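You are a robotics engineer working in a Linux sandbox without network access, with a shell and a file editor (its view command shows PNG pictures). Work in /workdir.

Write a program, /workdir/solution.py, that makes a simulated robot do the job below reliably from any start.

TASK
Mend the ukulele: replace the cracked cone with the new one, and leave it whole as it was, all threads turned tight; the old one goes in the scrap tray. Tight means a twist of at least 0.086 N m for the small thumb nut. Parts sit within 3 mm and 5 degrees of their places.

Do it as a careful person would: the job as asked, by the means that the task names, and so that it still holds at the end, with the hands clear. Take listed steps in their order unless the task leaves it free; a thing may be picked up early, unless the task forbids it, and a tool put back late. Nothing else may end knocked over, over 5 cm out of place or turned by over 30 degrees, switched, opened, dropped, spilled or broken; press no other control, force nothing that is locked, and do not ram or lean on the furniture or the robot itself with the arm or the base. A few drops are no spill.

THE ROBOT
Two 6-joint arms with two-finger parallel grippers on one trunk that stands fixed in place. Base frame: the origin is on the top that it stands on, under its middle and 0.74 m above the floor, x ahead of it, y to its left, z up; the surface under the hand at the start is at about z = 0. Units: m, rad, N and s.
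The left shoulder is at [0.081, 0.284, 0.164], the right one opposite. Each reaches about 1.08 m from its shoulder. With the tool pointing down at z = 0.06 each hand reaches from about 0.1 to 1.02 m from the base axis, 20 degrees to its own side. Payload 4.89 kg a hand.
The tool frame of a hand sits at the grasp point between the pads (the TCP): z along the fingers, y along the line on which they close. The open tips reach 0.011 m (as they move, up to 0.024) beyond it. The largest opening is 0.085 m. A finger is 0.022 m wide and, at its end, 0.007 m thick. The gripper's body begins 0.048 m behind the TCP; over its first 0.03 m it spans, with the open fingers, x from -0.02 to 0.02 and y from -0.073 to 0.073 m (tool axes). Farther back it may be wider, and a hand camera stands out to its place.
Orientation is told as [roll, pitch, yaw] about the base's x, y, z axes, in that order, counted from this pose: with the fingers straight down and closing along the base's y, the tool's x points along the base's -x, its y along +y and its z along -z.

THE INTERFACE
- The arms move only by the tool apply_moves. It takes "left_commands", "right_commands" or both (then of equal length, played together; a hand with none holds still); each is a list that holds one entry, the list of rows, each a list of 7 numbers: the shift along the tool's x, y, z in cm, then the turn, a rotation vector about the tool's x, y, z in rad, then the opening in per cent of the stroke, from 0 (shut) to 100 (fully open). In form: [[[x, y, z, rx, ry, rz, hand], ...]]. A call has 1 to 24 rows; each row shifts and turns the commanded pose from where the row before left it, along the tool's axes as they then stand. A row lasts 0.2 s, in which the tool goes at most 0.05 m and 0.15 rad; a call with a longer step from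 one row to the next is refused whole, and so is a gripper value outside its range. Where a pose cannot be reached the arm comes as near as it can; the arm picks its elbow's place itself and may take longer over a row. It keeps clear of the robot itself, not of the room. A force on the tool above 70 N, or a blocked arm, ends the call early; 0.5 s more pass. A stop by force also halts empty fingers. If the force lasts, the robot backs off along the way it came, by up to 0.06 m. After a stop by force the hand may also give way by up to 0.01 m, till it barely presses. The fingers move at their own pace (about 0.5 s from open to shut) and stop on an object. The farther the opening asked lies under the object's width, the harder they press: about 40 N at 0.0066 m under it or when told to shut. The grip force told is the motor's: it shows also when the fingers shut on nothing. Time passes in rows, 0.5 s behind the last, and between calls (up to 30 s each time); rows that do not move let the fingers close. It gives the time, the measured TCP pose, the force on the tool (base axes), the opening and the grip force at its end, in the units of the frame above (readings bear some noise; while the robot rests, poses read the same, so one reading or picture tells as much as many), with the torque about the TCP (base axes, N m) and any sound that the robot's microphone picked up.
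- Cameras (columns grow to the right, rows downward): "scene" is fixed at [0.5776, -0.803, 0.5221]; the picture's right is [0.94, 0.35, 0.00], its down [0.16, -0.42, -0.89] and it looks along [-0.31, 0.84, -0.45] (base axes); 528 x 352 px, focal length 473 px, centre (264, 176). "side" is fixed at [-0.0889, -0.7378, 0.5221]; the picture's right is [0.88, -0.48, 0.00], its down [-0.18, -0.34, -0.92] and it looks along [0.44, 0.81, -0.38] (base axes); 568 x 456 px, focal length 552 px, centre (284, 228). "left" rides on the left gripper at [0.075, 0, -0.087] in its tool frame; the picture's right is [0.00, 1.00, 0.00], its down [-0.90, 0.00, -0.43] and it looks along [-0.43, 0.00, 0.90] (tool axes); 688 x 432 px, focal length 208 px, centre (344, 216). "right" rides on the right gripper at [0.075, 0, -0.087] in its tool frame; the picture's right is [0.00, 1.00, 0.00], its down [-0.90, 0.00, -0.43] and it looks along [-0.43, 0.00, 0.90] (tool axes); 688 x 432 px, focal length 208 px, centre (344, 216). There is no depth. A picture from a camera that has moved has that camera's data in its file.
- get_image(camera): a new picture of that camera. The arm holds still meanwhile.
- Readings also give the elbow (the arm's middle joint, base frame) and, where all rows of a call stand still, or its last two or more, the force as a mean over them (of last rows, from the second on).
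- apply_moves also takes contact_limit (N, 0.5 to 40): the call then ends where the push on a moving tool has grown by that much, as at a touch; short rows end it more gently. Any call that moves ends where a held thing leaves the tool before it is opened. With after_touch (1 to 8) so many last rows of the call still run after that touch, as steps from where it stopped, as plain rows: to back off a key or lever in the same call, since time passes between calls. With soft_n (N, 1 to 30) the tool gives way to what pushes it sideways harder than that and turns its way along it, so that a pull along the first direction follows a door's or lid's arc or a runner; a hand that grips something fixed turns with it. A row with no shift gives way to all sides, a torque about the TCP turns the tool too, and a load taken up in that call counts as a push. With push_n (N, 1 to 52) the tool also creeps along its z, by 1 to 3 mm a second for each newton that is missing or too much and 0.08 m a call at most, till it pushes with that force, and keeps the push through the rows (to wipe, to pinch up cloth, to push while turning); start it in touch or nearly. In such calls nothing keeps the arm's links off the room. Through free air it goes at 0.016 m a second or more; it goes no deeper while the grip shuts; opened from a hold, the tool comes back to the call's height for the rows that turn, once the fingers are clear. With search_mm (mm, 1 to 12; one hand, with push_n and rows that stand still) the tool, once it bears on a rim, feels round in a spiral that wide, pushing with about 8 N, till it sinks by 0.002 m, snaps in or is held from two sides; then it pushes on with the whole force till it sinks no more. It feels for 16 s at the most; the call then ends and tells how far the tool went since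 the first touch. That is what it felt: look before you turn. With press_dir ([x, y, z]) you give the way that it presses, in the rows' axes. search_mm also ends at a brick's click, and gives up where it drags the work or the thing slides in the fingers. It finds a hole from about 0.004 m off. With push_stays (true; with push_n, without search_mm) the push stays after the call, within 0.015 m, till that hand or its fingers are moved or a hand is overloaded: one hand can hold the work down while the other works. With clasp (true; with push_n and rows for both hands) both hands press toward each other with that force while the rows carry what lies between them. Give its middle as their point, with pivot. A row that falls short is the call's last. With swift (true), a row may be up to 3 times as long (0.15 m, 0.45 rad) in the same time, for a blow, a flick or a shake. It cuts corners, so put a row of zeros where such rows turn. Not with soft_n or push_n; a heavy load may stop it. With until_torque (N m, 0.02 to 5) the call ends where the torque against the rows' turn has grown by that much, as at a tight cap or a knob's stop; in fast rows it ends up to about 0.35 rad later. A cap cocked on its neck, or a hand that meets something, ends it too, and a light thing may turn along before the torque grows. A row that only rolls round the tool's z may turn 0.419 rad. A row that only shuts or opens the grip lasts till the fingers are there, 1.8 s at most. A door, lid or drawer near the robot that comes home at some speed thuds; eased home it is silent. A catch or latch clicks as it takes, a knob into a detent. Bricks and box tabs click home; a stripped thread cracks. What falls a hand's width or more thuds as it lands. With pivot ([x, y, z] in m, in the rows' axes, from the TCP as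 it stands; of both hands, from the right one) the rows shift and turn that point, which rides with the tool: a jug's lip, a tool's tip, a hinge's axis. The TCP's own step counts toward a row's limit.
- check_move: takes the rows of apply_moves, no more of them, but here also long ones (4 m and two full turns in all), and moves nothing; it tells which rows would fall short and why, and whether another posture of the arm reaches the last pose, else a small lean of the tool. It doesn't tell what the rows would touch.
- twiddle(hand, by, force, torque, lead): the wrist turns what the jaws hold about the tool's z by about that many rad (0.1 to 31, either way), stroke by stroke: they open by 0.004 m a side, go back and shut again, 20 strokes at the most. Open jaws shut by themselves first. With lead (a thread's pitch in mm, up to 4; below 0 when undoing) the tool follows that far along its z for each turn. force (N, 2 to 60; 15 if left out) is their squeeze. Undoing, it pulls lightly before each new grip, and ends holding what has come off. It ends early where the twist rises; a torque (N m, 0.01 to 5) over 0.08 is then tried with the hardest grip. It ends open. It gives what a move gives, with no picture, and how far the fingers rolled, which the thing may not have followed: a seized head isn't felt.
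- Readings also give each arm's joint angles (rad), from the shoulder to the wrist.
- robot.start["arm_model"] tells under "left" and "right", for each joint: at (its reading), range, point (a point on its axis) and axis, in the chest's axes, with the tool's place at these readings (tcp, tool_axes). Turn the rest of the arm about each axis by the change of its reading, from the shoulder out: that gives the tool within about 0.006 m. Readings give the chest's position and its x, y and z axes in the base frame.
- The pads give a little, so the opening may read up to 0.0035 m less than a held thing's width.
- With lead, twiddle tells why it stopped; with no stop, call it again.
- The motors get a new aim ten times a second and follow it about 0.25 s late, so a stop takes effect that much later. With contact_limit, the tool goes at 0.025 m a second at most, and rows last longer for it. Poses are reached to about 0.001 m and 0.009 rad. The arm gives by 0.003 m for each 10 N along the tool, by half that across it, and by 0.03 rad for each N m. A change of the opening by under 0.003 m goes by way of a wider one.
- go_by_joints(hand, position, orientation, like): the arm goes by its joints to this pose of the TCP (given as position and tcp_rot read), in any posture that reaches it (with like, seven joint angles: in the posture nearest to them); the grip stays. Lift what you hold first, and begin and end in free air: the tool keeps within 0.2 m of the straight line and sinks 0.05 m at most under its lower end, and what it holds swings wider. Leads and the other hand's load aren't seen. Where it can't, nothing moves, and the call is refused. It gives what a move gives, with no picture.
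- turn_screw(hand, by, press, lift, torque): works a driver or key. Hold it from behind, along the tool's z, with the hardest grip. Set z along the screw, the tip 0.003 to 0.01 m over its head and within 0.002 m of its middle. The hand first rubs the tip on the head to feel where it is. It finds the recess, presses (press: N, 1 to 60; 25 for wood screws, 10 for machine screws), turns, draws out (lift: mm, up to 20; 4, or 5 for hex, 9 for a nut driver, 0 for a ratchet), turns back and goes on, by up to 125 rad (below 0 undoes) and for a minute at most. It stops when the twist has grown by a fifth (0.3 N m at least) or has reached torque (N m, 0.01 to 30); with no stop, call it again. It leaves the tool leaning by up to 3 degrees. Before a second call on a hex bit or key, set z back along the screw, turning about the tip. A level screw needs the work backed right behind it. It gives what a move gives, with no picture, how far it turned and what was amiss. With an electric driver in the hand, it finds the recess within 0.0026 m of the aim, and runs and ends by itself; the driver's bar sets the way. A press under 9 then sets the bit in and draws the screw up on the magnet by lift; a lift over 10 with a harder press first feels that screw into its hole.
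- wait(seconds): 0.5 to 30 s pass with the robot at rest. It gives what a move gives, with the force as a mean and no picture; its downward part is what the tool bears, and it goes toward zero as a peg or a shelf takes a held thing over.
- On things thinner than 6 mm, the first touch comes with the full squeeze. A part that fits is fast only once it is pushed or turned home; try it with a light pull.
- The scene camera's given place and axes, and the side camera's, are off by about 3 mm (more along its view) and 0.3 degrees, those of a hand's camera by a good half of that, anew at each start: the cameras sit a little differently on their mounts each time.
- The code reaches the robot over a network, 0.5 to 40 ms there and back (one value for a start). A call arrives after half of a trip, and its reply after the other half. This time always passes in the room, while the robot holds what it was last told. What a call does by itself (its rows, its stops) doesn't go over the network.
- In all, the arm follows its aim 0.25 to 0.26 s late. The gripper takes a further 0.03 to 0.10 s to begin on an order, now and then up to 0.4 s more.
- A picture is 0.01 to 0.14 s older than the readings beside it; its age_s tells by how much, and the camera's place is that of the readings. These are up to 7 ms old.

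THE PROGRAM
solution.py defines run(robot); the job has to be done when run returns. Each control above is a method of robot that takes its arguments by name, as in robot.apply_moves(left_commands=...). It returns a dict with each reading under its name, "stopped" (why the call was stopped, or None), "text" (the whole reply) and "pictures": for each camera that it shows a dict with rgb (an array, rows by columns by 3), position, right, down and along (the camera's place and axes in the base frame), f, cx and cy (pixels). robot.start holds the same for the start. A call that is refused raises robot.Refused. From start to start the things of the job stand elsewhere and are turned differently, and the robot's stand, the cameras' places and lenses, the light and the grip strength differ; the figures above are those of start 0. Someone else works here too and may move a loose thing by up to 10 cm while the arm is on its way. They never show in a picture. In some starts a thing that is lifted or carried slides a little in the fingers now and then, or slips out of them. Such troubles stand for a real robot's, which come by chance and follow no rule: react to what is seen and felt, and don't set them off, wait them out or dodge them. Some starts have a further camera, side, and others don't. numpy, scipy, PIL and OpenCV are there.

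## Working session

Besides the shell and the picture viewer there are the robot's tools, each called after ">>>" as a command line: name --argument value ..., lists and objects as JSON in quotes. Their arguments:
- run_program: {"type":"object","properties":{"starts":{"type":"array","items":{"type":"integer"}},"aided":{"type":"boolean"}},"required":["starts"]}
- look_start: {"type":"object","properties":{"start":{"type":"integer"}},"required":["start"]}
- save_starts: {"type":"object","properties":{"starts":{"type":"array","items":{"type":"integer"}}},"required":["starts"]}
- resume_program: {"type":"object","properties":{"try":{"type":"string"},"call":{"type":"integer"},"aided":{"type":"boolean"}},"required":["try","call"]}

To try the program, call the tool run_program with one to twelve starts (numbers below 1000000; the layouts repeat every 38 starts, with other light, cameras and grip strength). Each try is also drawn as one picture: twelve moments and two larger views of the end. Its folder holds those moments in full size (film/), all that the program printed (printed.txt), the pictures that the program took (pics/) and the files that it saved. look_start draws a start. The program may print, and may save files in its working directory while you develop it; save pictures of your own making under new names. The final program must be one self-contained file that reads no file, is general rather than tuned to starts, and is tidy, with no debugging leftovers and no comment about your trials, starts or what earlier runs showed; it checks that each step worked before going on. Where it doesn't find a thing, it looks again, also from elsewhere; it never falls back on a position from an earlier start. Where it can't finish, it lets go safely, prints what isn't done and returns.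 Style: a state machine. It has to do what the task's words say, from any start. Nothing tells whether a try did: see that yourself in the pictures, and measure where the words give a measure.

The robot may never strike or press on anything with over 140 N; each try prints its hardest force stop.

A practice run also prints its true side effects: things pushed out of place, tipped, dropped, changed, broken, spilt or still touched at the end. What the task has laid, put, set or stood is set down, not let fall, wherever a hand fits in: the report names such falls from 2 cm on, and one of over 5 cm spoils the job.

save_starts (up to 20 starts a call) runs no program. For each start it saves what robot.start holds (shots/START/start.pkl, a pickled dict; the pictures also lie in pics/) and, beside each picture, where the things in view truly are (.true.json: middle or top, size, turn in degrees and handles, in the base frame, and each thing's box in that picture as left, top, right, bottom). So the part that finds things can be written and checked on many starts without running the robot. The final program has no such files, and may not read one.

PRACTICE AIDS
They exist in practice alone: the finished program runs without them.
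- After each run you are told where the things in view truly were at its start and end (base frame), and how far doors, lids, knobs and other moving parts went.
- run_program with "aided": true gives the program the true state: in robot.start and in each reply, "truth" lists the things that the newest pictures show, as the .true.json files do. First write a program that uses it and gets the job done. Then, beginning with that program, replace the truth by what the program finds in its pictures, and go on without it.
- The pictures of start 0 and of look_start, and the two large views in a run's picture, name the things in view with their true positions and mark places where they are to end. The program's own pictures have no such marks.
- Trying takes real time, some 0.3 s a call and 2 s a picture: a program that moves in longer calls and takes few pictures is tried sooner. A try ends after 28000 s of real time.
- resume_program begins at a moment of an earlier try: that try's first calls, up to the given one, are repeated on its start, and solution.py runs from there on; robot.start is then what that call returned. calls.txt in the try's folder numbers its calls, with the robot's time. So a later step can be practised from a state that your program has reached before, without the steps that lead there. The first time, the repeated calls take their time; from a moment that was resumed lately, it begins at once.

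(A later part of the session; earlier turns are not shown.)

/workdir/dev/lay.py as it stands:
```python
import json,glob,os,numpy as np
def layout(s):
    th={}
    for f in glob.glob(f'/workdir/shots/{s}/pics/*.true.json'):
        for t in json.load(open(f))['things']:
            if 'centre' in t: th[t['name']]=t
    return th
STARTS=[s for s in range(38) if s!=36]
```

```bash
cd /workdir; cat dev/src/e_parts.py dev/src/f_bench.py
```

```text
# ---------------------------------------------------------------- the parts

TIGHTENING_TORQUE = 0.2     # N m; well over what counts as tight
LOOSENING_TORQUE = 0.6
LEANS = (-0.68, 0.9)        # how far the hand may lean: with its camera down, and with it up
ELBOW_ROOM = 12 * MM        # by which the fingers open wider than what they take


class Part:
    """A piece of the ukulele and what is known of it. Lengths are given in mm."""

    def __init__(self, name, shape, bulk, seat, grasp, width, headroom,
                 period=None, shelf=None, search=0, pinches=()):
        self.name, self.shape = name, shape
        self.bulk = np.random.default_rng(0).permutation(bulk) * MM
        self.seat = frame_mm(*seat)                 # its place in the ukulele's frame
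        self.shelf = shelf and frame_mm(*shelf)     # where it waits on the ukulele's top, if it is small
        self.grasp = frame_mm(*grasp)               # the hand's pose in its own frame
        self.width = width * MM                     # between the pads
        self.headroom = headroom * MM               # the lift that frees it from its seat
        self.period = period                        # the turn after which it is the same; None if round
        self.search = search                        # how far to feel round for its seat
        self.pinches = pinches                      # other holds: width, way of closing, points between the pads
        self.entry = self.seat                      # where it comes to bear when it is put in
        self.pose = None                            # where it was last
        self.held = None                            # its pose in the hand's frame
        self.astray = False                         # whether it may have fallen or tipped since
        self.done = False                           # whether the present stage is through with it

    @property
    def small(self):
        return self.shelf is not None

    def freedom(self, spread_mm):
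        return LEVEL * spread_mm * [1, 1, 1, self.period is not None, 1, 1]

    def stands_at(self, place, within, turn=PI):
        """Whether it was last seen upright at this place, and turned the same way."""
        off = wrap(angles_of(self.pose)[0] - angles_of(place)[0], self.period) if self.period else 0.0
        return (apart(self.pose, place) < within and abs(self.pose[2, 3] - place[2, 3]) < 2.5 * MM
                and tilt_of(self.pose) < 0.05 and abs(off) <= turn)

    def true_grips(self, pose, yaw):
        """The hand's poses from which it can be put straight into the ukulele."""
        if self.period is None:
            turns = yaw - angles_of(pose)[0] + np.arange(24) * PI / 12
        else:
            turns = (0.0, PI)
        return np.array([pose @ self.grasp @ frame(yaw=turn) for turn in turns])

    def pinch_grips(self, pinch, chance):
        """Random poses of the hand that squeeze it across, however it lies, and how well each covers it."""
        width, closing, contacts = pinch[0] * MM, pinch[1], pinch[2] * MM
        count, reach = 12000, finger_reach(width)
        up = unit(np.column_stack([chance.uniform(-1.3, 1.3, (count, 2)), np.ones(count)])) @ self.pose[:3, :3]
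        across = unit(np.cross([0, 0, 1], up)) if closing is None else np.tile(closing, (count, 1))
        across = across * chance.choice([-1, 1], (count, 1))
        up = unit(up - (up * across).sum(1, keepdims=True) * across)
        along = np.cross(across, up)
        grips = np.tile(np.eye(4), (count, 1, 1))
        grips[:, :3, :3] = np.stack([along, across, up], axis=2)
        grips[:, :3, 3] = (chance.choice(contacts, count) + along * chance.uniform(-9, 9, (count, 1)) * MM
                           + up * (reach - chance.uniform(1, 9, (count, 1)) * MM))
        touch = apply_each(inverse(grips), contacts)
        covered = ((abs(touch[..., 0]) < 9.5 * MM) & (touch[..., 2] > MM - reach)).sum(1)
        x, y, z = np.moveaxis(apply_each(inverse(grips), self.bulk[:250]), 2, 0)
        fouled = ((abs(x) < 12 * MM) & (abs(y) > width / 2 + MM) & (z > -reach)).any(1)
        keep = (covered >= 4) & ~fouled & (tilt_of(self.pose @ grips) < LEANS[1])
        return grips[keep], covered[keep]

    def righting(self, helds):
        """For ways of holding it: the hand's pitch that stands it up best, and the tilt that is left.

        Where it would only fall back, the hand stays straight.
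        """
        x, z = helds[..., 0, 2], helds[..., 2, 2]
        pitches = np.clip(-np.arctan2(x, z), *LEANS)
        left = np.arccos(np.clip(z * np.cos(pitches) - x * np.sin(pitches), -1, 1))
        return np.where(left < 1.4, pitches, 0.0), np.minimum(left, 1.4)


class Nut(Part):
    """A thumb nut. The heights of its grips are those of the TCP over its foot."""

    THREAD = 38.0   # the turn in rad from the start of its thread to its seat

    def __init__(self, name, seat, shelf, carrying, turning):
        bulk = lathed((3.5, 0), (6, 0), (6, 6), (9, 6), (9, 15), (3.5, 15))
        super().__init__(name, NUT, bulk, seat, (0, 0, carrying), 18, headroom=6, shelf=shelf, search=2.5,
                         pinches=[(18, None, spaced((0, 0, 6.5), (0, 0, 14.5))), (15, [0, 0, 1], ring(3, 7.5, count=8))])
        self.entry = raised(self.seat, 4 * MM)
        self.turning = frame_mm(z=turning)
        self.threaded = True
        self.turned = self.THREAD
        self.tight = False

    def turning_place(self, body):
        """Where the TCP is to be for turning it, as far down its thread as it is now."""
        return place_of(body @ self.seat @ self.turning) + [0, 0, 3 * MM * max(1 - self.turned / self.THREAD, 0)]


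def ukulele_parts():
    nuts = [Nut("near nut", (-66, -52, 2), (-60, -108), 27.3, 27.3),
            Nut("tail nut", (0, 84, 5), (-36, -108), 32.0, 34.2),
            Nut("far nut", (66, -52, 2), (-12, -108), 27.3, 27.3)]
    tailpiece = Part(
        "tailpiece", TAILPIECE, np.vstack([slab((-17, 17), (-25, 25), (0, 3)), slab((-17, 17), (-25, -18), (3, 11.4))]),
        (0, 84, 2), (0, -15, 23.3, -PI / 2), 34, headroom=14, period=2 * PI, shelf=(59, -149), search=3,
        pinches=[(34, [1, 0, 0], np.vstack([spaced((0, -24, 1.5), (0, 24, 1.5)), spaced((0, -21, 3), (0, -21, 11))])),
                 (50, [0, 1, 0], spaced((-16, 0, 1.5), (16, 0, 1.5))),
                 (3, [0, 0, 1], slab((-14, 14), (-6, 22), (1.5, 1.5), 3.5))])
    strap = [slab(xs, (-8, 8), zs) for xs, zs in (((-50, 50), (27, 27)), ((-50, -50), (2, 27)), ((50, 50), (2, 27)))]
    plate = Part("cover plate", PLATE, np.vstack([lathed((24, 2), (92, 2), (92, 0), (88, 0)), *strap]),
                 (0, 0, 0), (0, 0, 42.3), 16, headroom=17, period=2 * PI, search=3)
    biscuit = Part(
        "biscuit bridge", BISCUIT,
        np.vstack([lathed((0, 0), (10, 0), (10, 6), (20, 6), (20, 13.5), (0, 13.5)), slab((-18, 18), (-2, 2), (14, 22))]),
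        (0, 0, -7), (0, 0, 39.2), 4, headroom=9, period=PI, shelf=(24, -104), search=3,
        pinches=[(40, None, spaced((0, 0, 6.5), (0, 0, 13))), (4, [0, 1, 0], spaced((-17, 0, 19), (17, 0, 19))),
                 (7.5, [0, 0, 1], ring(17, 9.75, count=72))])
    cone = lathed((74, 0), (74, 2), (20, 21), (20, 27), (10.5, 27), (10.5, 21), (0, 21))
    old_cone, new_cone = (Part(name, CONE, cone, (0, 0, -28), (0, 0, 43.6), 40, headroom=31)
                          for name in ("cracked cone", "new cone"))
    return nuts, tailpiece, plate, biscuit, old_cone, new_cone


# ---------------------------------------------------------------- finding things

class Bench:
    """Moves the hands about over the table and finds the things on it."""

    HOME = frame(0.35, 0.0, HIGH)               # high over the middle of the work space
    GRID = grid_round((0.35, 0.35), 0.5, 5 * MM)    # the table on the left of the ukulele
    VANTAGES = [(0.38, 0.02), (0.36, 0.30), (0.52, 0.30), (0.34, -0.16)]

    def __init__(self, robot):
        self.left, self.right = Arm(robot, "left"), Arm(robot, "right")
        self.arm = None             # the arm at work
        self.load = None            # the part in its hand
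        self.body = None            # the ukulele's pose
        self.tray = None
        self.bare = None            # where the table is bare, on the grid
        self.shunned = np.zeros(self.GRID.shape[:2])    # how often a part could not be laid there
        self.margin = 8 * MM        # by which a load clears what it passes over
        self.chance = np.random.default_rng(0)
        self.nuts, self.tailpiece, self.plate, self.biscuit, self.old_cone, self.new_cone = ukulele_parts()
        self.parts = [*self.nuts, self.tailpiece, self.plate, self.biscuit, self.old_cone, self.new_cone]

    # ---- moving about

    def use(self, arm):
        if self.arm is not arm:
            self.come_up()
            arm.rise_to(HIGH)
            (self.right if arm is self.left else self.left).rest()
            arm.wake(self.HOME)
            self.arm = arm
        if not arm.calibrated:
            self.calibrate()

    def use_arm_for(self, *poses):
        """The left arm does the work, except where only the right one has room."""
        left, right = (arm.room_over(place_of(np.array(poses))).min() for arm in (self.left, self.right))
        self.use(self.left if left > -5 * MM or left > right else self.right)

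    def come_up(self):
        """Takes the hand that is at work, if any, high over the table."""
        if self.body is not None and self.arm.pose[2, 3] < 0.3:
            self.go_to(self.HOME)

    def relief(self, without=None):
        relief = bare_relief(self.body, self.tray)
        for part in self.parts:
            if part.pose is not None and part is not without and part is not self.load:
                relief.add(apply(part.pose, part.bulk))
        return relief

    def way_to(self, target):
        """Values for the hand that lead over everything to a point over the target.

        An empty hand takes the shortest way, a load the one on which it is lowest over flat ground.
        """
        arm, part, relief = self.arm, self.load, self.relief()
        bulk = apply(part.held, part.bulk) if part else np.zeros((0, 3))
        hand = hand_bulk(arm.gap)
        margin = self.margin if part else 20 * MM
        roof = Relief(np.maximum(relief.grown(0.7 * margin).heights, 37 * MM))
        start, end = arm.values, arm.values_of(target)
        share = np.linspace(0, 1, 40)[:, None]
        aside = np.array([start[1] - end[1], end[0] - start[0], 0, 0, 0, 0]) * share * (1 - share)
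        bends = sorted(np.linspace(-2, 2, 9), key=abs)
        ways = [start + share * (end - start) + aside * (first + share * (second - first))
                for first in bends for second in bends]

        def lifted(way, points):
            room = roof.clearance(frames(way), points)
            heights = way[:, 2] + np.maximum(margin - minimum_filter1d(room, 3), 0)
            heights = np.minimum(np.maximum.accumulate(heights), np.maximum.accumulate(heights[::-1])[::-1])
            return np.column_stack([way[:, :2], heights, way[:, 3:]])

        floor = relief.grown(-20 * MM)
        coarse = np.vstack([thinned(hand, 200), bulk[:300]])
        foot = -bulk[:, 2].min() if part else 0.0

        def cost(way):
            way = lifted(way, coarse)
            cramped = 100 * np.maximum(-arm.room(frames(way)) - 5 * MM, 0).max()
            if part:
                fall = way[1:, 2] - foot - floor.under(way[1:]) + 5 * MM
                return cramped + np.linalg.norm(np.diff(way[:, :2], axis=0), axis=1) @ fall ** 2
            return cramped + np.linalg.norm(np.diff(np.vstack([start, way, end])[:, :3], axis=0), axis=1).sum()

        return lifted(min(ways, key=cost), np.vstack([hand, bulk]))

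    def go_to(self, target):
        """Takes the empty hand to a pose from above."""
        arm = self.arm
        if apart(arm.pose, target) > 12 * MM or arm.misses(target)[1] > 0.2:
            way = self.way_to(target)
            arm.rise_to(way[0, 2], 0.02)
            arm.follow(way, 0.025)
        arm.move(target, 5 * MM, contact_limit=6)

    def overviews(self):
        """Pictures from where the left hand's camera looks straight down on much of the table."""
        for x, y in self.VANTAGES:
            self.come_up()
            self.left.open_to(Arm.STROKE)
            self.left.move(frame(x, y, 0.35, 0.0, 0.44))
            yield self.left.look()

    def views_round(self, place, height):
        """Pictures of a place from four sides, with the hand at least this high over it."""
        self.use_arm_for(frame(*place))
        arm, views = self.arm, []
        arm.open_to(Arm.STROKE)
        roof = self.relief().grown(10 * MM)
        for turn in (-0.75, -0.25, 0.25, 0.75):
            hand = frame(*place[:2], max(place[2] + height, TOP_HEIGHT + 0.05), arm.mid_yaw + turn * PI)
            hand = raised(hand, max(0.0, 15 * MM - roof.clearance(hand[None], hand_bulk(Arm.STROKE))[0]))
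            if arm.reaches(hand):
                self.go_to(hand)
                views.append(arm.look())
        return views

    # ---- the ukulele, the tray and the table

    def find_body(self):
        for view in self.overviews():
            for guess in BODY.spots(view, place_of(view.hand), 0.35, TOP_HEIGHT, np.arange(48) * PI / 24, 2):
                pose, score = BODY.find_near([view], guess, LEVEL * 9)
                if score > 0.45:
                    return pose
        raise Trouble("the ukulele was not found")

    def calibrate(self):
        arm, views = self.arm, []
        body = self.find_body() if self.body is None else self.body
        arm.open_to(Arm.STROKE)
        for x, y, z, yaw, pitch in ((20, 0, 100, 0, 0.5), (10, 80, 67, 0, 0), (10, -110, 67, 0, 0),
                                    (0, -120, 67, -PI / 2, 0), (0, -50, 107, PI / 2, 0.35), (0, 40, 67, PI / 2, 0)):
            arm.move(frame(*place_of(body @ frame_mm(x, y, z)), yaw, pitch))
            views.append(arm.look())
        mount, body, score = calibrate(views, BODY, BODY.find_near(views[:1], body, LEVEL * 9)[0], arm.mount)
        if score < 0.45:
            raise Trouble("the hand camera could not be calibrated")
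        arm.mount, arm.calibrated = mount, True
        self.note_body(body)

    def note_body(self, body):
        """Notes where the ukulele lies. The parts on it move with it."""
        for part in self.parts:
            if self.body is None and part is not self.new_cone:
                part.pose = body @ part.seat
            elif part.pose is not None and self.on_body(part.pose):
                part.pose = body @ inverse(self.body) @ part.pose
        self.body = body

    def on_body(self, pose):
        x, y, _ = place_of(inverse(self.body) @ pose) / MM
        return cv2.pointPolygonTest(body_outline()[:, :2].astype(np.float32), (x, y), False) > 0

    def past_load(self, view):
        return view.without(apply(view.hand @ self.load.held, self.load.shape.points)) if self.load else view

    def follow_body(self, view):
        """The ukulele lies loose in its cradle, so it is measured anew before each step."""
        view = self.past_load(view)
        for spread in (4, 12):
            pose, score = BODY.find_near([view], self.body, LEVEL * spread * [1, 1, 1, 0.5, 1, 1])
            if score > 0.45:
                return self.note_body(pose)
        if self.load:
            raise Trouble("the ukulele is not where it was")
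        self.use(self.left)
        self.note_body(self.find_body())
        raise Trouble("the ukulele has been moved")

    def find_tray(self, views):
        for view in views:
            for guess in TRAY.spots(view, place_of(view.hand), 0.45, 0.0, np.arange(12) * PI / 24, 2):
                pose, score = TRAY.find_near([view], guess, LEVEL * 8)
                if score > 0.45:
                    return pose
        raise Trouble("the scrap tray was not found")

    def spot_new_cone(self):
        """Where the new cone lies flat on the table, or None."""
        self.use(self.left)
        taken = [part.pose for part in (self.plate, self.old_cone)]
        for view in self.overviews():
            fits = [BRIGHT_CONE.find_near([view], guess, self.new_cone.freedom(8))
                    for guess in BRIGHT_CONE.spots(view, place_of(view.hand), 0.45, 0.0, [0.0], 5)
                    if guess[1, 3] > self.body[1, 3] and all(apart(guess, other) > 0.1 for other in taken)]
            pose, score = max(fits, key=lambda fit: fit[1], default=(None, 0.0))
            if score > 0.55:
                return pose
        return None

    def clear_of_foot(self, part, pose):
        """The nearest pose at which a part can be lifted past the left arm's shoulder."""
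        away = place_of(pose)[:2] - self.left.foot
        return frame(*unit(away) * max(0.0, part.shape.size + 0.125 - np.linalg.norm(away))) @ pose

    def map_table(self):
        """Notes where the table is bare, and where it ends on the left: a wall may stand there."""
        self.use(self.left)
        bare = np.any([view.flatten("wood", self.GRID, 0.0) * view.flatten("seen", self.GRID, 0.0) > 0.5
                       for view in self.overviews()], axis=0)
        wide = bare.sum(axis=0) > 15
        if not wide.any():
            raise Trouble("the table was not seen")
        self.bare = cv2.morphologyEx(bare.astype(np.uint8), cv2.MORPH_CLOSE, np.ones((3, 3)))
        self.left.wall = min(self.left.wall, self.GRID[0, wide, 1].max())

    def free_place(self, part):
        """A bare place on the table, on the left of the ukulele, at which a hand can lay a part."""
        grid, cone = self.GRID, self.new_cone
        bare = self.bare * (bare_relief(self.body, self.tray).under(grid) == 0)
        clear = cv2.distanceTransform(bare, cv2.DIST_L2, 5) * 5 * MM
        for pose in (cone.pose, self.clear_of_foot(cone, cone.pose)):
            clear = np.minimum(clear, np.linalg.norm(grid - place_of(pose)[:2], axis=2) - cone.shape.size)
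        clear = np.minimum(clear, np.linalg.norm(grid - self.left.foot, axis=2) - 0.125) - part.shape.size
        arms = [self.arm] if self.load else [self.left, self.right]
        reached = np.array([arm.room_over(grid) > 3 * MM for arm in arms])
        merit = (np.minimum(clear, 0.03) + 0.012 * reached[0] + 0.08 * cv2.blur(reached.any(axis=0) * 1.0, (27, 27))
                 - 0.04 * np.linalg.norm(grid - place_of(self.body)[:2], axis=2) - 0.05 * self.shunned)
        merit[~reached.any(axis=0) | (clear <= 0) | (grid < [part.shape.size, self.body[1, 3] + 0.15]).any(axis=2)] = -1
        if merit.max() < -0.5:
            raise Trouble("there is no free place on the table")
        place = grid[np.unravel_index(merit.argmax(), merit.shape)]
        self.shunned += np.linalg.norm(grid - place, axis=2) < 0.04
        return frame(*place, 0.0, angles_of(self.body)[0])

    # ---- the parts

    def room_for(self, relief, hands, width):
        """By how much the hand clears the relief at these poses, from open till shut on this width."""
        sunk = finger_reach(width) - finger_reach(width + ELBOW_ROOM)
        return relief.clearance(hands, hand_bulk(width + ELBOW_ROOM) - [0, 0, sunk])

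    def true_grips(self, part, pose):
        """A part's true grips that have room, the handiest first."""
        arm = self.arm
        hands = part.true_grips(pose, arm.easy_yaw)
        room = self.room_for(self.relief(part), hands, part.width)
        yaws = np.array([angles_of(hand)[0] for hand in hands])
        merit = np.minimum(room / MM, 0.0) - 0.5 * abs(wrap(yaws - arm.easy_yaw)) - 0.1 * abs(wrap(yaws - arm.mid_yaw))
        return [hands[at] for at in np.argsort(-merit) if room[at] > -2.5 * MM and tilt_of(hands[at]) < LEANS[1]]

    def inspect(self, part, least=0.6):
        """Looks at a part's place from close above. Gives its pose if it stands there."""
        self.use_arm_for(part.pose)
        hands = self.true_grips(part, part.pose) or [frame(*place_of(part.pose @ part.grasp), self.arm.easy_yaw)]
        self.arm.open_to(part.width + 0.03)
        self.go_to(raised(hands[0], max(0.032, part.headroom + 0.02)))
        view = self.arm.look()
        if self.on_body(part.pose):
            self.follow_body(view)
        pose, score = part.shape.find_near([view], part.pose, part.freedom(9), counts=13)
        return pose if score > least else None

    def likely_poses(self, part, views, centre, half):
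        """The poses within a square at which a part may lie, by the pictures and by what bears it."""
        relief = self.relief(part)
        floor, roof = relief.grown(-3 * MM), relief.grown(3 * MM)
        bulk = np.vstack([part.bulk[:100], thinned(part.shape.points, 30)])
        count = int(np.clip(80 * (half / part.shape.size) ** 2, 4000, 40000))
        values = np.zeros((count, 6))
        values[:, :2] = centre[:2] + self.chance.uniform(-half, half, (count, 2))
        values[:, 4:] = self.chance.normal(0, 0.25, (count, 2))
        poses = frames(values) @ frame(yaw=angles_of(self.body)[0])
        if part.small:
            poses[:, :3, :3] = Rotation.from_quat(self.chance.normal(size=(count, 4))).as_matrix()
        poses = poses @ inverse(part.shape.centre)
        poses[:, 2, 3] -= floor.clearance(poses, bulk)

        twins = [place_of(other.pose @ other.shape.centre) for other in self.parts
                 if other.shape is part.shape and other is not part]

        def doubt(some):
            sunk, afloat = -floor.clearance(some, bulk), roof.clearance(some, bulk)
            taken = sum(np.linalg.norm(place_of(some @ part.shape.centre) - twin, axis=1) < 0.011 for twin in twins)
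            return taken + 0.3 * ramp(sunk, 1.5 * MM, 5 * MM + 0.1 * part.shape.size) + 0.15 * ramp(afloat, MM, 5 * MM)

        return part.shape.hunt(views, poses, doubt, part.small), doubt

    def resolve(self, part, views, near):
        """The pose of a part that lies about here, however it lies, and its score."""
        shape = FALLEN_NUT if part in self.nuts else part.shape
        poses, doubt = self.likely_poses(part, views, near, 0.6 * shape.size + 5 * MM)
        spread = [3 * MM] * 3 + [0.15 * (part.period is not None), 0.15, 0.15]
        fits = []
        for pose in shape.unlike(poses, 30 if part.small else 4, True):
            for again in (False, True):
                if again and part is self.plate:
                    pose = shape.scan(views, pose, [0, 0, 0, PI / 4, 0, 0], counts=91)
                pose, score = shape.fit(views, pose, spread, pose @ shape.centre)
            fits.append((pose, score - doubt(pose[None])[0]))
        pose, score = max(fits, key=lambda fit: fit[1], default=(None, 0.0))
        if pose is None or tilt_of(pose) > 2.5 * MM / shape.size + 0.03:
            return pose, score
        upright = frame(*place_of(pose @ shape.centre), angles_of(pose)[0]) @ inverse(shape.centre)
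        levels = np.array([0.0, 4 * MM, TOP_HEIGHT, TOP_HEIGHT + 2 * MM, TOP_HEIGHT + part.seat[2, 3]])
        rises = levels - upright[2, 3]
        rise = rises[abs(rises).argmin()]
        level, level_score = part.shape.fit(views, raised(upright, rise * (abs(rise) < 3.5 * MM)), part.freedom(3))
        return (level, level_score) if level_score > score - 0.1 else (pose, score)

    def search(self, part):
        """Looks round the place where a part was last, then all over the table."""
        for half in (0.16, 0.4):
            if half < 0.2:
                centre = place_of(part.pose)
                views = self.views_round(np.array([*centre[:2], TOP_HEIGHT]), 0.13)
            else:
                self.use(self.left)
                centre, views = place_of(self.body), list(self.overviews())
            if not views:
                continue
            for guess in part.shape.unlike(self.likely_poses(part, views, centre, half)[0], 3, False):
                last, part.pose = part.pose, guess
                near = place_of(guess @ part.shape.centre)
                close = self.views_round(near, 0.05 + 0.5 * part.shape.size)
                pose, score = self.resolve(part, close, near) if len(close) > 1 else (None, 0.0)
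                if score > 0.45:
                    return pose
                part.pose = last
        raise Trouble(f"the {part.name} was not found")

    def find(self, part):
        """Finds a part: standing where it was left, else wherever it has got to."""
        pose = None if part.astray or tilt_of(part.pose) > 0.01 else self.inspect(part)
        if pose is None and part is self.new_cone and not part.astray and not self.on_body(part.pose):
            moved = self.spot_new_cone()
            if moved is not None:
                part.pose = moved
                pose = self.inspect(part)
        part.pose = self.search(part) if pose is None else pose
        part.astray = False
```

```bash
cd /workdir; cat dev/src/g_hands.py dev/src/h_job.py
```

```text
# ---------------------------------------------------------------- handling parts

class Workshop(Bench):
    """Picks, carries and places the parts."""

    SPARE = frame_mm(-54, -154)     # a free place on the ukulele's top, for standing a part up

    def __init__(self, robot):
        super().__init__(robot)
        self.width = 0.0            # of the load between the pads
        self.pinched = False        # whether the load has to be stood up and taken anew

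    def pinch_grips(self, part):
        """Grips and their widths by which a part that has fallen over can be stood up, the best first."""
        relief, rated = self.relief(part), []
        for pinch in part.pinches:
            width = pinch[0] * MM
            grips, covered = part.pinch_grips(pinch, self.chance)
            if not len(grips):
                continue
            hands, helds = part.pose @ grips, inverse(grips)
            room = np.minimum(*(self.room_for(relief, hands @ frame(z=back), width) for back in (0.0, 0.015)))
            snug = self.room_for(relief.grown(2 * MM), hands, width) < 0
            pitches, tilts = part.righting(helds)
            stood = frames(pitches[:, None] * [0, 0, 0, 0, 1, 0])
            fall = Relief().clearance(stood @ helds, part.bulk[:200]) - self.room_for(Relief(), stood, width)
            merit = (0.25 * np.minimum(room / MM, 2.5) + 0.08 * np.minimum(covered, 9) - 0.4 * snug
                     - 0.5 * tilt_of(hands) - 0.4 * abs(pitches) - 4 * np.maximum(tilts - 0.15, 0)
                     - 0.15 * np.maximum(fall / MM + 1, 0))
            rated += [(value, hand, width) for value, hand in zip(merit[room > 0], hands[room > 0])]
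        return [(hand, width) for _, hand, width in sorted(rated, key=lambda entry: -entry[0])]

    def choose_grip(self, part):
        """A grip for a part where it lies, its width, and whether it is only a pinch."""
        for hand in self.true_grips(part, part.pose)[:8]:
            if self.arm.reaches(hand):
                return hand, part.width, False
        for hand, width in self.pinch_grips(part)[:200:5]:
            if self.arm.reaches(hand):
                return hand, width, True
        raise Trouble(f"the fingers have no room at the {part.name}")

    def pick(self, part, *goals):
        """Takes hold of a part that has just been found."""
        self.use_arm_for(part.pose, *goals)
        arm = self.arm
        hand, width, self.pinched = self.choose_grip(part)
        level = tilt_of(part.pose) < 0.01 and not self.pinched
        arm.open_to(width + ELBOW_ROOM)
        self.go_to(hand @ frame(z=0.016))
        if level:
            seen, score = part.shape.find_near([arm.look()], part.pose, part.freedom(4))
            if score < 0.45 or apart(seen, part.pose) > 3.5 * MM:
                raise Trouble(f"the {part.name} is not where it was seen")
            hand, part.pose = seen @ inverse(part.pose) @ hand, seen
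        arm.settle(hand @ frame(z=0.016), 0.7 * MM)
        part.astray = True
        sunk = finger_reach(width) - finger_reach(arm.opening)
        if arm.feel_to(hand, 4.0, 2 * MM):
            if arm.misses(hand)[0] > 2.5 * MM:
                raise Trouble(f"the fingers did not get round the {part.name}")
            hand = hand @ frame(z=(inverse(hand) @ arm.pose)[2, 3] + sunk + MM)
        arm.settle(hand, 0.5 * MM)
        arm.shut()
        if abs(arm.gap - width) > 3.5 * MM or arm.gap < width / 2:
            raise Trouble(f"the fingers missed the {part.name}")
        if level:
            seen, score = part.shape.find_near([arm.look()], part.pose, part.freedom(2))
            held = inverse(arm.pose) @ (seen if score > 0.4 else part.pose)
        else:
            held = inverse(hand) @ part.pose
        self.take(part, held, width)

    def take(self, part, held, width):
        if part.period is None and not self.pinched:
            held = held @ frame(yaw=-angles_of(held)[0])
        self.load, self.width, part.held, part.astray = part, width, held, False

    def holds(self):
        return self.arm.gap > 0.6 * self.width

    def hand_for(self, pose):
        """The hand's pose that brings the load to this one."""
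        part, yaw = self.load, self.arm.easy_yaw
        if part.period == PI:
            yaw += wrap(angles_of(pose @ inverse(part.held))[0] - yaw, PI) + angles_of(part.held)[0]
        return (pose if part.period == 2 * PI else frame(*place_of(pose), yaw)) @ inverse(part.held)

    def carry(self, hand):
        """Takes the load, as low as it can go, to a point over this pose of the hand."""
        arm, part = self.arm, self.load
        start = arm.pose @ part.held
        shift = self.clear_of_foot(part, start) @ inverse(start)
        if np.linalg.norm(place_of(shift)) > 5 * MM:
            arm.rise_to(arm.pose[2, 3] + 8 * MM - start[2, 3], 4 * MM)
            arm.feel_to(shift @ arm.pose, 5.0, 5 * MM)
        way = self.way_to(hand)
        arm.move(frame(*way[0]), 5 * MM, contact_limit=12)
        arm.follow(way, 5 * MM, contact_limit=6)
        if not self.holds():
            raise Trouble(f"the {part.name} left the fingers")

    def lower(self, hand, headroom):
        """Lowers the load till it bears. Gives the height at which the hand stays over this pose."""
        arm = self.arm
        if not arm.feel_to(raised(hand, headroom), 3.0, 3 * MM):
            arm.settle(raised(hand, headroom))
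            if not arm.feel_to(raised(hand, -8 * MM)):
                raise Trouble(f"the {self.load.name} finds no hold")
        if not self.holds():
            raise Trouble(f"the {self.load.name} left the fingers")
        return arm.pose[2, 3] - hand[2, 3]

    def release(self, width):
        self.arm.open_to(width + ELBOW_ROOM)
        self.arm.back_off(0.025)

    def let_go(self, place):
        """Opens the fingers on a load that bears, and notes that it should now be upright at this height."""
        arm, part = self.arm, self.load
        pose = arm.pose @ part.held
        part.pose = frame(*place_of(pose)[:2], place[2, 3], angles_of(pose)[0])
        part.astray = tilt_of(pose) > 0.1
        self.load = None
        self.release(self.width)

    def set_down(self, place, hand=None):
        hand = self.hand_for(place) if hand is None else hand
        self.carry(raised(hand, 8 * MM))
        if self.lower(hand, 8 * MM) > 12 * MM:
            raise Trouble(f"the place for the {self.load.name} is not free")
        self.let_go(place)

    def stand_up(self):
        """Sets a pinched part down as nearly upright as the hand can bring it."""
        part, place = self.load, self.body @ self.SPARE
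        hands = []
        for yaw in np.arange(12) * PI / 6:
            hand = frame(yaw=yaw, pitch=float(part.righting(part.held)[0]))
            centre, foot = place_of(hand @ part.held @ part.shape.centre), apply(hand @ part.held, part.bulk)[:, 2].min()
            hands.append(frame(*place_of(place) - [*centre[:2], foot]) @ hand)
        room = self.room_for(self.relief().grown(4 * MM), np.array(hands), self.width)
        leaning = np.array([hand[0, 2] for hand in hands])
        for at in np.argsort(0.002 * leaning - room):
            if self.arm.reaches(hands[at]):
                return self.set_down(place, hands[at])
        raise Trouble(f"the {part.name} cannot be stood up")

    def seat(self):
        """Lowers the load into its place in the ukulele and keeps hold of it. Tells whether it went in."""
        arm, part = self.arm, self.load
        self.carry(raised(self.hand_for(self.body @ part.entry), part.headroom))
        for attempt in range(4):
            arm.rise_to(self.hand_for(self.body @ part.entry)[2, 3] + part.headroom + 2 * MM, 5 * MM)
            self.follow_body(arm.look())
            hand = self.hand_for(self.body @ part.entry)
            arm.settle(raised(hand, arm.pose[2, 3] - hand[2, 3]), 0.7 * MM)
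            if self.lower(hand, part.headroom) > 1.5 * MM and attempt > 0 and part.search:
                arm.wriggle(part.search)
            if arm.pose[2, 3] - hand[2, 3] < 1.5 * MM and self.holds():
                return True
        return False

    def straddle(self, nut):
        """Puts the open fingers round a nut on its stud."""
        self.use(self.left)
        arm = self.arm
        arm.open_to(nut.width + ELBOW_ROOM)
        self.go_to(raised(frame(*nut.turning_place(self.body), arm.easy_yaw), 0.02))
        self.follow_body(arm.look())
        hand = frame(*nut.turning_place(self.body), arm.easy_yaw)
        arm.settle(raised(hand, 0.02), 0.7 * MM)
        if arm.feel_to(hand, 5.0, 3 * MM) and arm.misses(hand)[0] > 3 * MM:
            nut.astray = True
            raise Trouble(f"the fingers did not get round the {nut.name}")
        arm.settle(hand)

    def turn(self, nut, angle):
        """Turns the nut between the fingers, tightening it if the angle is above 0. Gives why that stopped."""
        force, torque = (15, TIGHTENING_TORQUE) if angle > 0 else (30, LOOSENING_TORQUE)
        stopped, turned = self.arm.twiddle(angle, force, torque)
        if "nothing" in stopped:
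            nut.astray = True
            raise Trouble(f"the {nut.name} is not on its stud")
        nut.turned += math.copysign(turned, angle)
        return stopped

    def undo(self, nut):
        """Turns a nut off its stud and keeps hold of it."""
        self.straddle(nut)
        if not any("come off" in self.turn(nut, -25) for _ in range(5)):
            raise Trouble(f"the {nut.name} does not come off")
        self.pinched, nut.threaded = False, False
        self.take(nut, inverse(nut.turning), nut.width)

    def drive(self, nut):
        """Turns the nut between the fingers down its thread. Tells whether it has got tight.

        The hand's height drifts as it turns, so that is put right before each turn.
        """
        arm = self.arm
        arm.open_to(nut.width + ELBOW_ROOM)
        for _ in range(8):
            arm.settle(raised(arm.pose, nut.turning_place(self.body)[2] - arm.pose[2, 3]), 0.25 * MM)
            stopped = self.turn(nut, 2 * PI)
            if stopped:
                break
        self.release(nut.width)
        return "rose to the torque" in stopped

    def square(self, part, nut):
        """Slackens a nut and squeezes the part under it straight."""
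        self.straddle(nut)
        self.turn(nut, -PI)
        self.release(nut.width)
        self.arm.open_to(part.width + ELBOW_ROOM)
        hand = raised(part.true_grips(self.body @ part.seat, 0.0)[0], MM)
        self.go_to(hand)
        self.arm.settle(hand)
        self.arm.shut()
        self.release(part.width)


# ---------------------------------------------------------------- the job

class State(enum.Enum):
    SURVEY = "find the ukulele, the tray and the new cone"
    UNSCREW = "take off the thumb nuts"
    STRIP = "take off the tailpiece, the cover plate and the biscuit bridge"
    SCRAP = "put the cracked cone in the scrap tray"
    REBUILD = "fit the new cone, the biscuit bridge, the cover plate and the tailpiece"
    SCREW = "fit and tighten the thumb nuts"
    CHECK = "check the ukulele"
    DONE = "done"


class Job(Workshop):
    """The state machine. A state looks whether its next part is where it belongs, and else acts on it."""

    TRIES = 12      # passes for one part

    def __init__(self, robot):
        super().__init__(robot)
        self.tries = 0
        self.bare_place = None      # where the cover plate waits on the table

    def run(self, state=State.SURVEY):
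        steps = {State.SURVEY: self.survey, State.UNSCREW: self.unscrew, State.STRIP: self.strip,
                 State.SCRAP: self.scrap, State.REBUILD: self.rebuild, State.SCREW: self.screw,
                 State.CHECK: self.check}
        troubled = False
        while state is not State.DONE and self.tries < self.TRIES:
            self.tries += 1
            try:
                if troubled:
                    self.recover()
                state, troubled = steps[state](), False
            except (Trouble, self.left.robot.Refused) as trouble:
                print(f"While trying to {state.value}: {trouble}.")
                troubled = True
        self.withdraw()
        if state is State.DONE:
            print("The ukulele is mended.")
        else:
            states = list(State)
            print("Not done: " + "; ".join(rest.value for rest in states[states.index(state):-1]) + ".")

    def finish(self, part):
        part.done, self.tries, self.margin = True, 0, 8 * MM

    def recover(self):
        """Takes stock after a trouble: is the load still there, and are the fingers free?"""
        arm, part = self.arm, self.load
        if part and self.holds():
            self.margin = min(self.margin + 6 * MM, 26 * MM)
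            return
        if part:
            self.load, part.astray = None, True
            part.pose = frame(*place_of(arm.pose @ part.held)[:2], 0.0, angles_of(self.body)[0])
            part.pose[2, 3] -= self.relief(part).clearance(part.pose[None], part.bulk)[0]
        elif arm:
            arm.open_to(max(arm.gap + 8 * MM, arm.opening))
        if arm and arm.pose[2, 3] < TOP_HEIGHT + 0.06:
            arm.back_off(0.03)

    def withdraw(self):
        """Sets down what the hand may still hold, and takes it clear."""
        for step in (self.lay_down, self.recover, self.come_up):
            try:
                step()
            except (Trouble, self.left.robot.Refused) as trouble:
                print(f"While letting go: {trouble}.")

    def lay_down(self):
        if self.load and self.holds():
            self.arm.feel_to(raised(self.arm.pose, -0.2), step=3 * MM)
            self.let_go(self.arm.pose @ self.load.held)

    def fetch(self, part, arrived, *goals):
        """Tells whether a part is in the hand with a true grip. If it has arrived it is left alone."""
        if not self.load:
            self.find(part)
            if arrived():
                self.finish(part)
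                return False
            self.pick(part, *goals)
        if self.pinched:
            self.stand_up()
        return self.load is not None

    def put_aside(self, part):
        if part.small:
            if self.fetch(part, lambda: part.stands_at(self.body @ part.shelf, 6 * MM, 0.3)):
                self.set_down(self.body @ part.shelf)
        else:
            if self.bare_place is None:
                self.map_table()
            if self.bare_place is None or self.load:
                self.bare_place = self.free_place(part)
            if self.fetch(part, lambda: part.stands_at(self.bare_place, 0.015), self.bare_place):
                self.set_down(self.bare_place)

    def is_threaded(self, nut):
        """Whether a nut is on its stud. One that the fingers have missed there is looked for."""
        if nut.threaded and nut.astray:
            nut.astray = False
            nut.pose = self.search(nut)
            nut.threaded = apart(nut.pose, self.body @ nut.seat) < 2.5 * MM and tilt_of(nut.pose) < 0.2
        return nut.threaded

    def survey(self):
        self.map_table()
        self.new_cone.pose = self.spot_new_cone()
        if self.new_cone.pose is None:
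            raise Trouble("the new cone was not found")
        self.tray = self.find_tray(self.overviews())
        return State.UNSCREW

    def unscrew(self):
        nut = next((nut for nut in self.nuts if not nut.done), None)
        if nut is None:
            return State.STRIP
        if self.is_threaded(nut):
            self.undo(nut)
        self.put_aside(nut)
        return State.UNSCREW

    def strip(self):
        part = next((part for part in (self.tailpiece, self.plate, self.biscuit) if not part.done), None)
        if part is None:
            return State.SCRAP
        self.put_aside(part)
        return State.STRIP

    def scrap(self):
        cone = self.old_cone
        if cone.done:
            for part in self.parts:
                part.done = part is cone
            return State.REBUILD
        if self.fetch(cone, lambda: cone.stands_at(raised(self.tray, 4 * MM), 0.03)):
            self.carry(self.hand_for(raised(self.tray, 0.045)))
            pose, score = TRAY.find_near([self.past_load(self.arm.look())], self.tray, LEVEL * 8)
            if score > 0.25:
                self.tray = pose
                self.set_down(raised(pose, 4 * MM))
            else:
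                self.seat()
                self.let_go(self.body @ cone.seat)
                self.use(self.left)
                self.tray = self.find_tray(self.overviews())
        return State.SCRAP

    def rebuild(self):
        part = next((part for part in (self.new_cone, self.biscuit, self.plate, self.tailpiece) if not part.done), None)
        if part is None:
            return State.SCREW
        if self.fetch(part, lambda: part.stands_at(self.body @ part.seat, 2.5 * MM, 0.07)):
            seated = self.seat()
            if seated or not part.small:
                self.let_go(self.body @ part.seat)
                part.astray = not seated
            else:
                self.set_down(self.body @ part.shelf)
        return State.REBUILD

    def screw(self):
        nut = next((nut for nut in self.nuts[::-1] if not nut.done), None)
        if nut is None:
            return State.CHECK
        if self.is_threaded(nut):
            self.straddle(nut)
            was_tight, nut.tight = nut.tight, self.drive(nut)
            if was_tight and nut.tight:
                self.accept(nut)
        elif self.fetch(nut, lambda: False):
            if self.seat():
                self.load, nut.pose = None, self.body @ nut.seat
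                nut.threaded, nut.turned, nut.tight = True, 0.0, False
                nut.tight = self.drive(nut)
            else:
                self.set_down(self.body @ nut.shelf)
        return State.SCREW

    def accept(self, nut):
        """Makes sure that a nut that was tight at two tries is home, and that what it clamps lies straight."""
        if nut.turned < 0.8 * nut.THREAD:
            self.undo(nut)
            raise Trouble(f"the {nut.name} jams on its thread")
        part = self.tailpiece
        if apart(nut.seat, part.seat) < MM and self.tries < self.TRIES - 4:
            pose = self.inspect(part, 0.4)
            if pose is not None and angle_of(inverse(self.body) @ pose) > 0.05:
                nut.tight = False
                self.square(part, nut)
                raise Trouble(f"the {part.name} has turned with the nut")
        self.finish(nut)

    def check(self):
        for part in (self.tailpiece, self.plate):
            pose = self.inspect(part, 0.4)
            if pose is None or apart(pose, self.body @ part.seat) > 3 * MM:
                raise Trouble(f"the {part.name} is not seen in its place")
        return State.DONE


def run(robot):
    Job(robot).run()
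```

```bash
cd /workdir; cat dev/hook.py dev/inject.py dev/mk.sh dev/tr.sh dev/lg.sh dev/ed.py; cat /tmp/t3.py
```

```text
# ======================= practice hook (not part of the final program)
import pickle as _pk, traceback as _tb, functools as _ft, time as _tm
_S={'n':0,'clock':0,'depth':0,'truth':None,'calls':0,'job':None}
def _log(*a):
    with open('log.txt','a') as f: print(f"[{_S['clock']:.0f} c{_S['calls']}]"+' '*_S['depth'],*a,file=f)
def _f(x):
    if isinstance(x,np.ndarray) and x.shape==(4,4): return '<%.1f %.1f %.1f|%.0f %.1f %.1f>'%(*(x[:3,3]*1000),*np.degrees(angles_of(x)))
    if isinstance(x,Part): return x.name
    if isinstance(x,Arm): return x.side
    if isinstance(x,(View,dict)) or callable(x): return '.'
    if isinstance(x,(tuple,list)): return '('+' '.join(_f(y) for y in x[:5])+')'
    if isinstance(x,(float,np.floating)): return '%.4f'%x
    if isinstance(x,np.ndarray): return str((x*1000).round().tolist())[:40]
    return str(x)[:60]
def _tr(name,near):
    name='small thumb nut' if name.endswith('nut') else name
    c=[t for t in (_S['truth'] or []) if t['name'].endswith(name) and 'centre' in t]
    if not c or near is None: return ''
    t=min(c,key=lambda t:np.linalg.norm(np.array(t['centre'][:2])-near[:2,3]))
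    return 'TRUE(%d %d f%d y%d t%d)'%(round(t['centre'][0]*1000),round(t['centre'][1]*1000),round(t['foot_top_z'][0]*1000),(t['yaw']+270)%360-180,t['tilt'])
def _wrap(cls,name,after=None,both=False):
    fn=getattr(cls,name)
    @_ft.wraps(fn)
    def w(self,*a,**k):
        if after is None or both: _log('>',name,*map(_f,a))
        _S['depth']+=1
        try: r=fn(self,*a,**k)
        except Trouble as e:
            if not hasattr(e,'seen'): e.seen=1;_log('!! TROUBLE',name,e)
            raise
        finally: _S['depth']-=1
        if after is not None: _log(name,*map(_f,a),'->',_f(r),after(self,*a))
        return r
    setattr(cls,name,w)
_read=Arm.read
def _read2(self,reply):
    _S['clock']=reply['clock'];_S['truth']=reply.get('truth',_S['truth']);self.reply=reply;r=_read(self,reply);j=_S['job']
    if j is not None:
        _S['calls']+=1
        st=reply['stopped']
        if st and 'as much as was asked' not in st: _log('STOP',st[:160])
        if j.load is not None and _S['truth']: _log('   ~',_f(self.pose@j.load.held),_tr(j.load.name,self.pose),'gap%.1f'%(self.gap*1000))
    return r
Arm.read=_read2
def _look(self):
    if self.hurried: self._stand()
    rep=self.robot.get_image(camera=self.side);p=dict(rep['pictures'][self.side]);_S['truth']=rep.get('truth');_S['n']+=1;_S['calls']+=1;j=_S['job']
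    p.update(hand=self.pose,mount=self.mount,gap=self.gap,truth=_S['truth'],side=self.side,body=j.body,tray=j.tray,load=j.load and (j.load.name,j.load.held),poses={q.name:q.pose for q in j.parts})
    _pk.dump(p,open(f"p{_S['n']:03d}.pkl",'wb'));_log('pic',_S['n'],_f(self.pose))
    return View(p,self.pose,self.mount,self.gap)
Arm.look=_look
_names={id(v):k for k,v in list(globals().items()) if isinstance(v,Shape)}
_fn=Shape.find_near
def _fn2(self,views,pose,*a,**k):
    r=_fn(self,views,pose,*a,**k);n=_names.get(id(self),'?')
    _log('  see',n,_f(r[0]),'s%.2f'%r[1],_tr({'NUT':'nut','TAILPIECE':'tailpiece','PLATE':'cover plate','BISCUIT':'biscuit bridge','CONE':'cone','BRIGHT_CONE':'new cone','TRAY':'scrap tray'}.get(n,'?'),r[0]));return r
Shape.find_near=_fn2
_st=lambda a,*_:_f(a.pose)+' F'+str(a.reply[a.side+'_wrist_force'])+' gap%.1f'%(a.gap*1000)
for _n in ('settle','feel_to','wriggle','shut','twiddle'): _wrap(Arm,_n,_st)
for _n in ('lower','free_place','take','choose_grip'): _wrap(Job,_n,lambda j,*_:(_f(j.load.held) if j.load else ''))
_wrap(Job,'resolve',lambda j,p,v,near:_tr(p.name,frame(*near)))
_wrap(Job,'find',lambda j,p:_f(p.pose)+_tr(p.name,p.pose),True)
_wrap(Job,'calibrate',lambda j:_f(j.body));_wrap(Job,'map_table',lambda j:_f(j.left.wall))
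_wrap(Job,'seat',lambda j:'',True)
for _n in ('pick','search','carry','let_go','set_down','stand_up','recover','straddle','undo','square','finish','withdraw'): _wrap(Job,_n)
_way=Job.way_to
def _way2(self,t):
    w=_way(self,t)
    if self.load: _log('way',*['(%.0f %.0f %.0f)'%tuple((x[:3]-place_of(self.body))*1000+[0,0,1000*apply(self.load.held,self.load.bulk)[:,2].min()]) for x in w[[0,8,16,23,31,39]]])
    return w
Job.way_to=_way2
def _state(name):
    fn=getattr(Job,name)
    def w(self):
        _log('=====',name,self.tries)
        try: return fn(self)
        except Exception as e:
            if not hasattr(e,'seen'): _log('!! TROUBLE',name,repr(e))
            raise
    setattr(Job,name,w)
for _n in ('survey','unscrew','strip','scrap','rebuild','screw','check'): _state(_n)
def _go(j): j.run()
def run(robot):
    try:
        j=Job(robot);_S['job']=j;_go(j)
    except Exception:
        _log(_tb.format_exc());print(_tb.format_exc()[-600:])

# ---- practice only: lets loads fall at random moments
_I={'plan':{},'rng':None,'key':None,'rows':0}
_ROWS={'near nut':50,'tail nut':75,'far nut':55,'tailpiece':100,'cover plate':130,'biscuit bridge':55,'cracked cone':130,'new cone':130}
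_P=0.42;_SEED=1
_play0=Arm._play
def _play2(self,poses,**o):
    j=_S['job']
    if j is None or j.load is None or self.opening!=0.0 or 'search_mm' in o: return _play0(self,poses,**o)
    if _I['rng'] is None: _I['rng']=np.random.default_rng(_SEED+int(abs(self.robot.start['left_position'][0])*1e4+abs(self.robot.start['right_position'][1])*1e6))
    key=(j.load.name,j.old_cone.done)
    if key not in _I['plan']: _I['plan'][key]=int(_I['rng'].uniform(3,_ROWS[key[0]]*0.8)) if _I['rng'].random()<_P else None
    n=_I['plan'][key]
    if n is None: return _play0(self,poses,**o)
    if n>=len(poses)-1:
        _I['plan'][key]=n-(len(poses)-1);return _play0(self,poses,**o)
    _I['plan'][key]=None
    if n>0 and _play0(self,poses[:n+1],**o): return True
    _log('INJECT',key,_f(self.pose@j.load.held))
    for w in (j.width+0.012,0.0):
        self.opening=w
        self.read(self.robot.apply_moves(**self._commands(np.array([self.pose]*2))))
    if self.gap<0.6*j.width: raise Trouble('the part left the fingers (injected)')
    _log('INJECT: caught again')
    return _play0(self,poses[n:],**o)
Arm._play=_play2
#!/bin/bash
cd /workdir; cat dev/src/[a-h]_*.py "$@" > solution.py; python -c "import ast;ast.parse(open('/workdir/solution.py').read())" && python -c "exec(open('/workdir/solution.py').read())" && wc -l solution.py
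#!/bin/bash
# tr.sh run line n : condensed log from a line
tail -n +$2 runs/$1/log.txt | grep -v "   ~\|settle\|\] *pic\|see BODY\|> find\|> recover\|> search\|> carry\| way \|> let_go\|> finish\|> seat" | sed 's/  */ /g; s/ 0\.0 0\.0>/>/g; s/-> None//; s/stopped in row [0-9]* ([a-z ]*): //; s/; the commanded pose is now the measured one//' | cut -c1-${4:-150} | head -$3
#!/bin/bash
# lg.sh run from to  (robot seconds)
awk -v a=$2 -v b=$3 '{t=substr($1,2)+0; if(t>=a&&t<=b)print}' runs/$1/log.txt | grep -v "${4:-   ~\|settle\|\] *pic}" | cut -c1-${5:-175}
def sub(f,a,b,n=1):
    p='/workdir/dev/src/'+f;s=open(p).read();assert s.count(a)==n,(f,a,s.count(a));open(p,'w').write(s.replace(a,b))
def cut(f,a,b,new):
    p='/workdir/dev/src/'+f;s=open(p).read();assert s.count(a)==1,(f,a,s.count(a));i=s.index(a);j=s.index(b,i+1) if b else len(s);open(p,'w').write(s[:i]+new+s[j:])
exec(open('/workdir/dev/hl.py').read())
import sys
run=sys.argv[1];ims=[]
c=np.array(eval(sys.argv[2]))*MM
for n in sys.argv[4:]:
    p=pickle.load(open(f'/workdir/runs/{run}/p{int(n):03d}.pkl','rb'))
    print(n,[(t['name'][-6:],t['centre'],t['foot_top_z'],t['yaw'],t['tilt']) for t in p['truth'] or [] if 'centre' in t and np.linalg.norm(np.array(t['centre'][:2])-c[:2])<0.06 and 'uku' not in t['name']])
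    ims.append(crop(p,c,float(sys.argv[3])*MM,320))
sheet(ims,cols=4)
```

```bash
cd /workdir; grep -n "cannot get there" runs/018_start49/log.txt | head -5; grep -n "cannot get there" runs/018_start52/log.txt | head; ls runs/018_start49 | head; wc -l runs/018_start49/calls.txt; cat dev/hl.py dev/vt.py dev/res.py
```

```text
429:[1097 c419]  !! TROUBLE find the right arm cannot get there
433:[1100 c422]  !! TROUBLE find the right arm cannot get there
437:[1103 c425]  !! TROUBLE find the right arm cannot get there
441:[1106 c428]  !! TROUBLE find the right arm cannot get there
445:[1108 c431]  !! TROUBLE find the right arm cannot get there
844:[1690 c813]  !! TROUBLE pick the left arm cannot get there
859:[1735 c836]  !! TROUBLE pick the left arm cannot get there
calls.txt
film
film.png
log.txt
p001.pkl
p002.pkl
p003.pkl
p004.pkl
p005.pkl
p006.pkl
468 runs/018_start49/calls.txt
import time
exec(open('/workdir/dev/vt.py').read())
def drops(name,pat='013_start*'):
    for d in sorted(glob.glob('/workdir/runs/'+pat)):
        for r in pickle.load(open(d+'/drops.pkl','rb')):
            if r['name'].endswith(name): r['run']=d.split('/')[-1];yield r
def crop(p,c,r,size):
    v=V(p);uv=v.project(np.array(c));h=r*208/np.linalg.norm(apply(v.to_camera,np.array(c)))
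    return np.array(Image.fromarray(p['rgb']).crop([int(uv[0]-h),int(uv[1]-h),int(uv[0]+h),int(uv[1]+h)]).resize((size,size),Image.BICUBIC))
class FakeRobot:
    start=pickle.load(open('/workdir/shots/3/start.pkl','rb'))
def fake(body,tray=frame(0.55,0.25)):
    j=Job(FakeRobot());j.note_body(body);j.tray=tray;j.arm=j.left;return j
import sys,glob,pickle; sys.path.insert(0,'/workdir/dev')
for f in sorted(glob.glob('/workdir/dev/'+__import__('os').environ.get('SRC','src')+'/[a-h]_*.py')): exec(compile(open(f).read(),f,'exec'))
from vis import P,sheet,save,Image
import lay
NOM=np.eye(4);NOM[:3,:3]=np.diag(TOOL_AXES)@np.array([[0,1,0],[-.9026,0,-.4305],[-.4305,0,.9026]]).T;NOM[:3,3]=[-.075,0,.087]
def handof(p):
    if 'hand' in p: return p['hand']
    H=np.eye(4);H[:3,:3]=p['R']@np.diag(TOOL_AXES);H[:3,3]=p['tcp'];return H
def mountof(x):
    D=np.eye(4);D[:3,:3]=Rotation.from_rotvec(x[3:6]).as_matrix();D[:3,3]=x[:3];return NOM@D
def V(p,mount=None):
    v=View(p,handof(p),p.get('mount',NOM) if mount is None else mount,p['gap']);v.rgb=p['rgb'];v.p=p;return v
def fmt(T): return f"{(T[:3,3]*1000).round(2).tolist()} {np.degrees(angles_of(T)).round(2).tolist()}"
def draw(v,items,box=None,k=4,mask=True,size=None,shade=None):
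    px=[(v.trace(T,*g.edges(v,T))) for sh,T in items for g in sh.groups]
    if box is None:
        a=np.vstack([p for p,_ in px]);c=(a.max(0)+a.min(0))/2;r=max((a.max(0)-a.min(0))/[4,3])*.5+5;box=[int(c[0]-4*r),int(c[1]-3*r),int(c[0]+4*r),int(c[1]+3*r)]
    if size: k=size/(box[2]-box[0])
    im=v.rgb.copy() if shade is None else np.dstack([(np.clip(v.shades[shade],0,1)*255).astype(np.uint8)]*3)
    if mask: im[v.shades['seen']<.5,1]//=2;im[v.shades['seen']<.5,2]|=64
    im=np.array(Image.fromarray(im).crop(box).resize((int((box[2]-box[0])*k),int((box[3]-box[1])*k)),Image.BICUBIC))
    for p,n in px:
        for q,m in zip((p+.5-box[:2])*k,n):
            cv2.line(im,tuple(int(t) for t in np.clip(q,-999,9999)),tuple(int(t) for t in np.clip(q+m*3,-999,9999)),(0,255,0));cv2.circle(im,tuple(int(t) for t in np.clip(q,-999,9999)),1,(255,0,0),-1)
    return im
"""usage: res.py run snapcall [extra.py]  -> builds solution.py that resumes from this snapshot"""
import sys,pickle,base64,subprocess,glob
run,call=sys.argv[1],int(sys.argv[2])
snap=pickle.load(open(f'/workdir/runs/{run}/snap{call:04d}.pkl','rb'))
st=pickle.load(open('/workdir/shots/3/start.pkl','rb'))
snap['fill']={'arm_model':st['arm_model'],'chest position':st['chest position'],'pictures':{k:{a:b for a,b in v.items() if a!='rgb'} for k,v in st['pictures'].items()}}
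state=[l.split()[-1] for l in open(f'/workdir/runs/{run}/log.txt') if f' c{call}] =====' in l][-1]
open('/tmp/resume.py','w').write(f'''
_SNAP=_pk.loads(__import__('base64').b64decode({base64.b64encode(pickle.dumps(snap))!r}))
class _Rb:
    def __init__(s,r): s.r=r;s.start=dict(r.start);s.start.update(_SNAP['fill'])
    def __getattr__(s,k): return getattr(s.r,k)
def _restore(robot):
    j=Job(_Rb(robot));parts=[*j.nuts,j.tailpiece,j.plate,j.biscuit,j.old_cone,j.new_cone]
    for p,d in zip(parts,_SNAP['parts']): p.__dict__.update(d)
    for a,d in zip((j.left,j.right),_SNAP['arms']): a.__dict__.update(d)
    j.arm=getattr(j,_SNAP['arm']);j.load=next((p for p in parts if p.name==_SNAP['load']),None);j.body=_SNAP['body'];j.tray=_SNAP['tray']
    _S['job']=j;_S['calls']={call};return j
def _go(j): j.run(State.{state.upper()})
def run(robot):
    try: _go(_restore(robot))
    except Exception:
        _log(_tb.format_exc());print(_tb.format_exc()[-600:])
''')
subprocess.run(['/workdir/dev/mk.sh','dev/hook.py','/tmp/resume.py',*sys.argv[3:]]);print(state)
```

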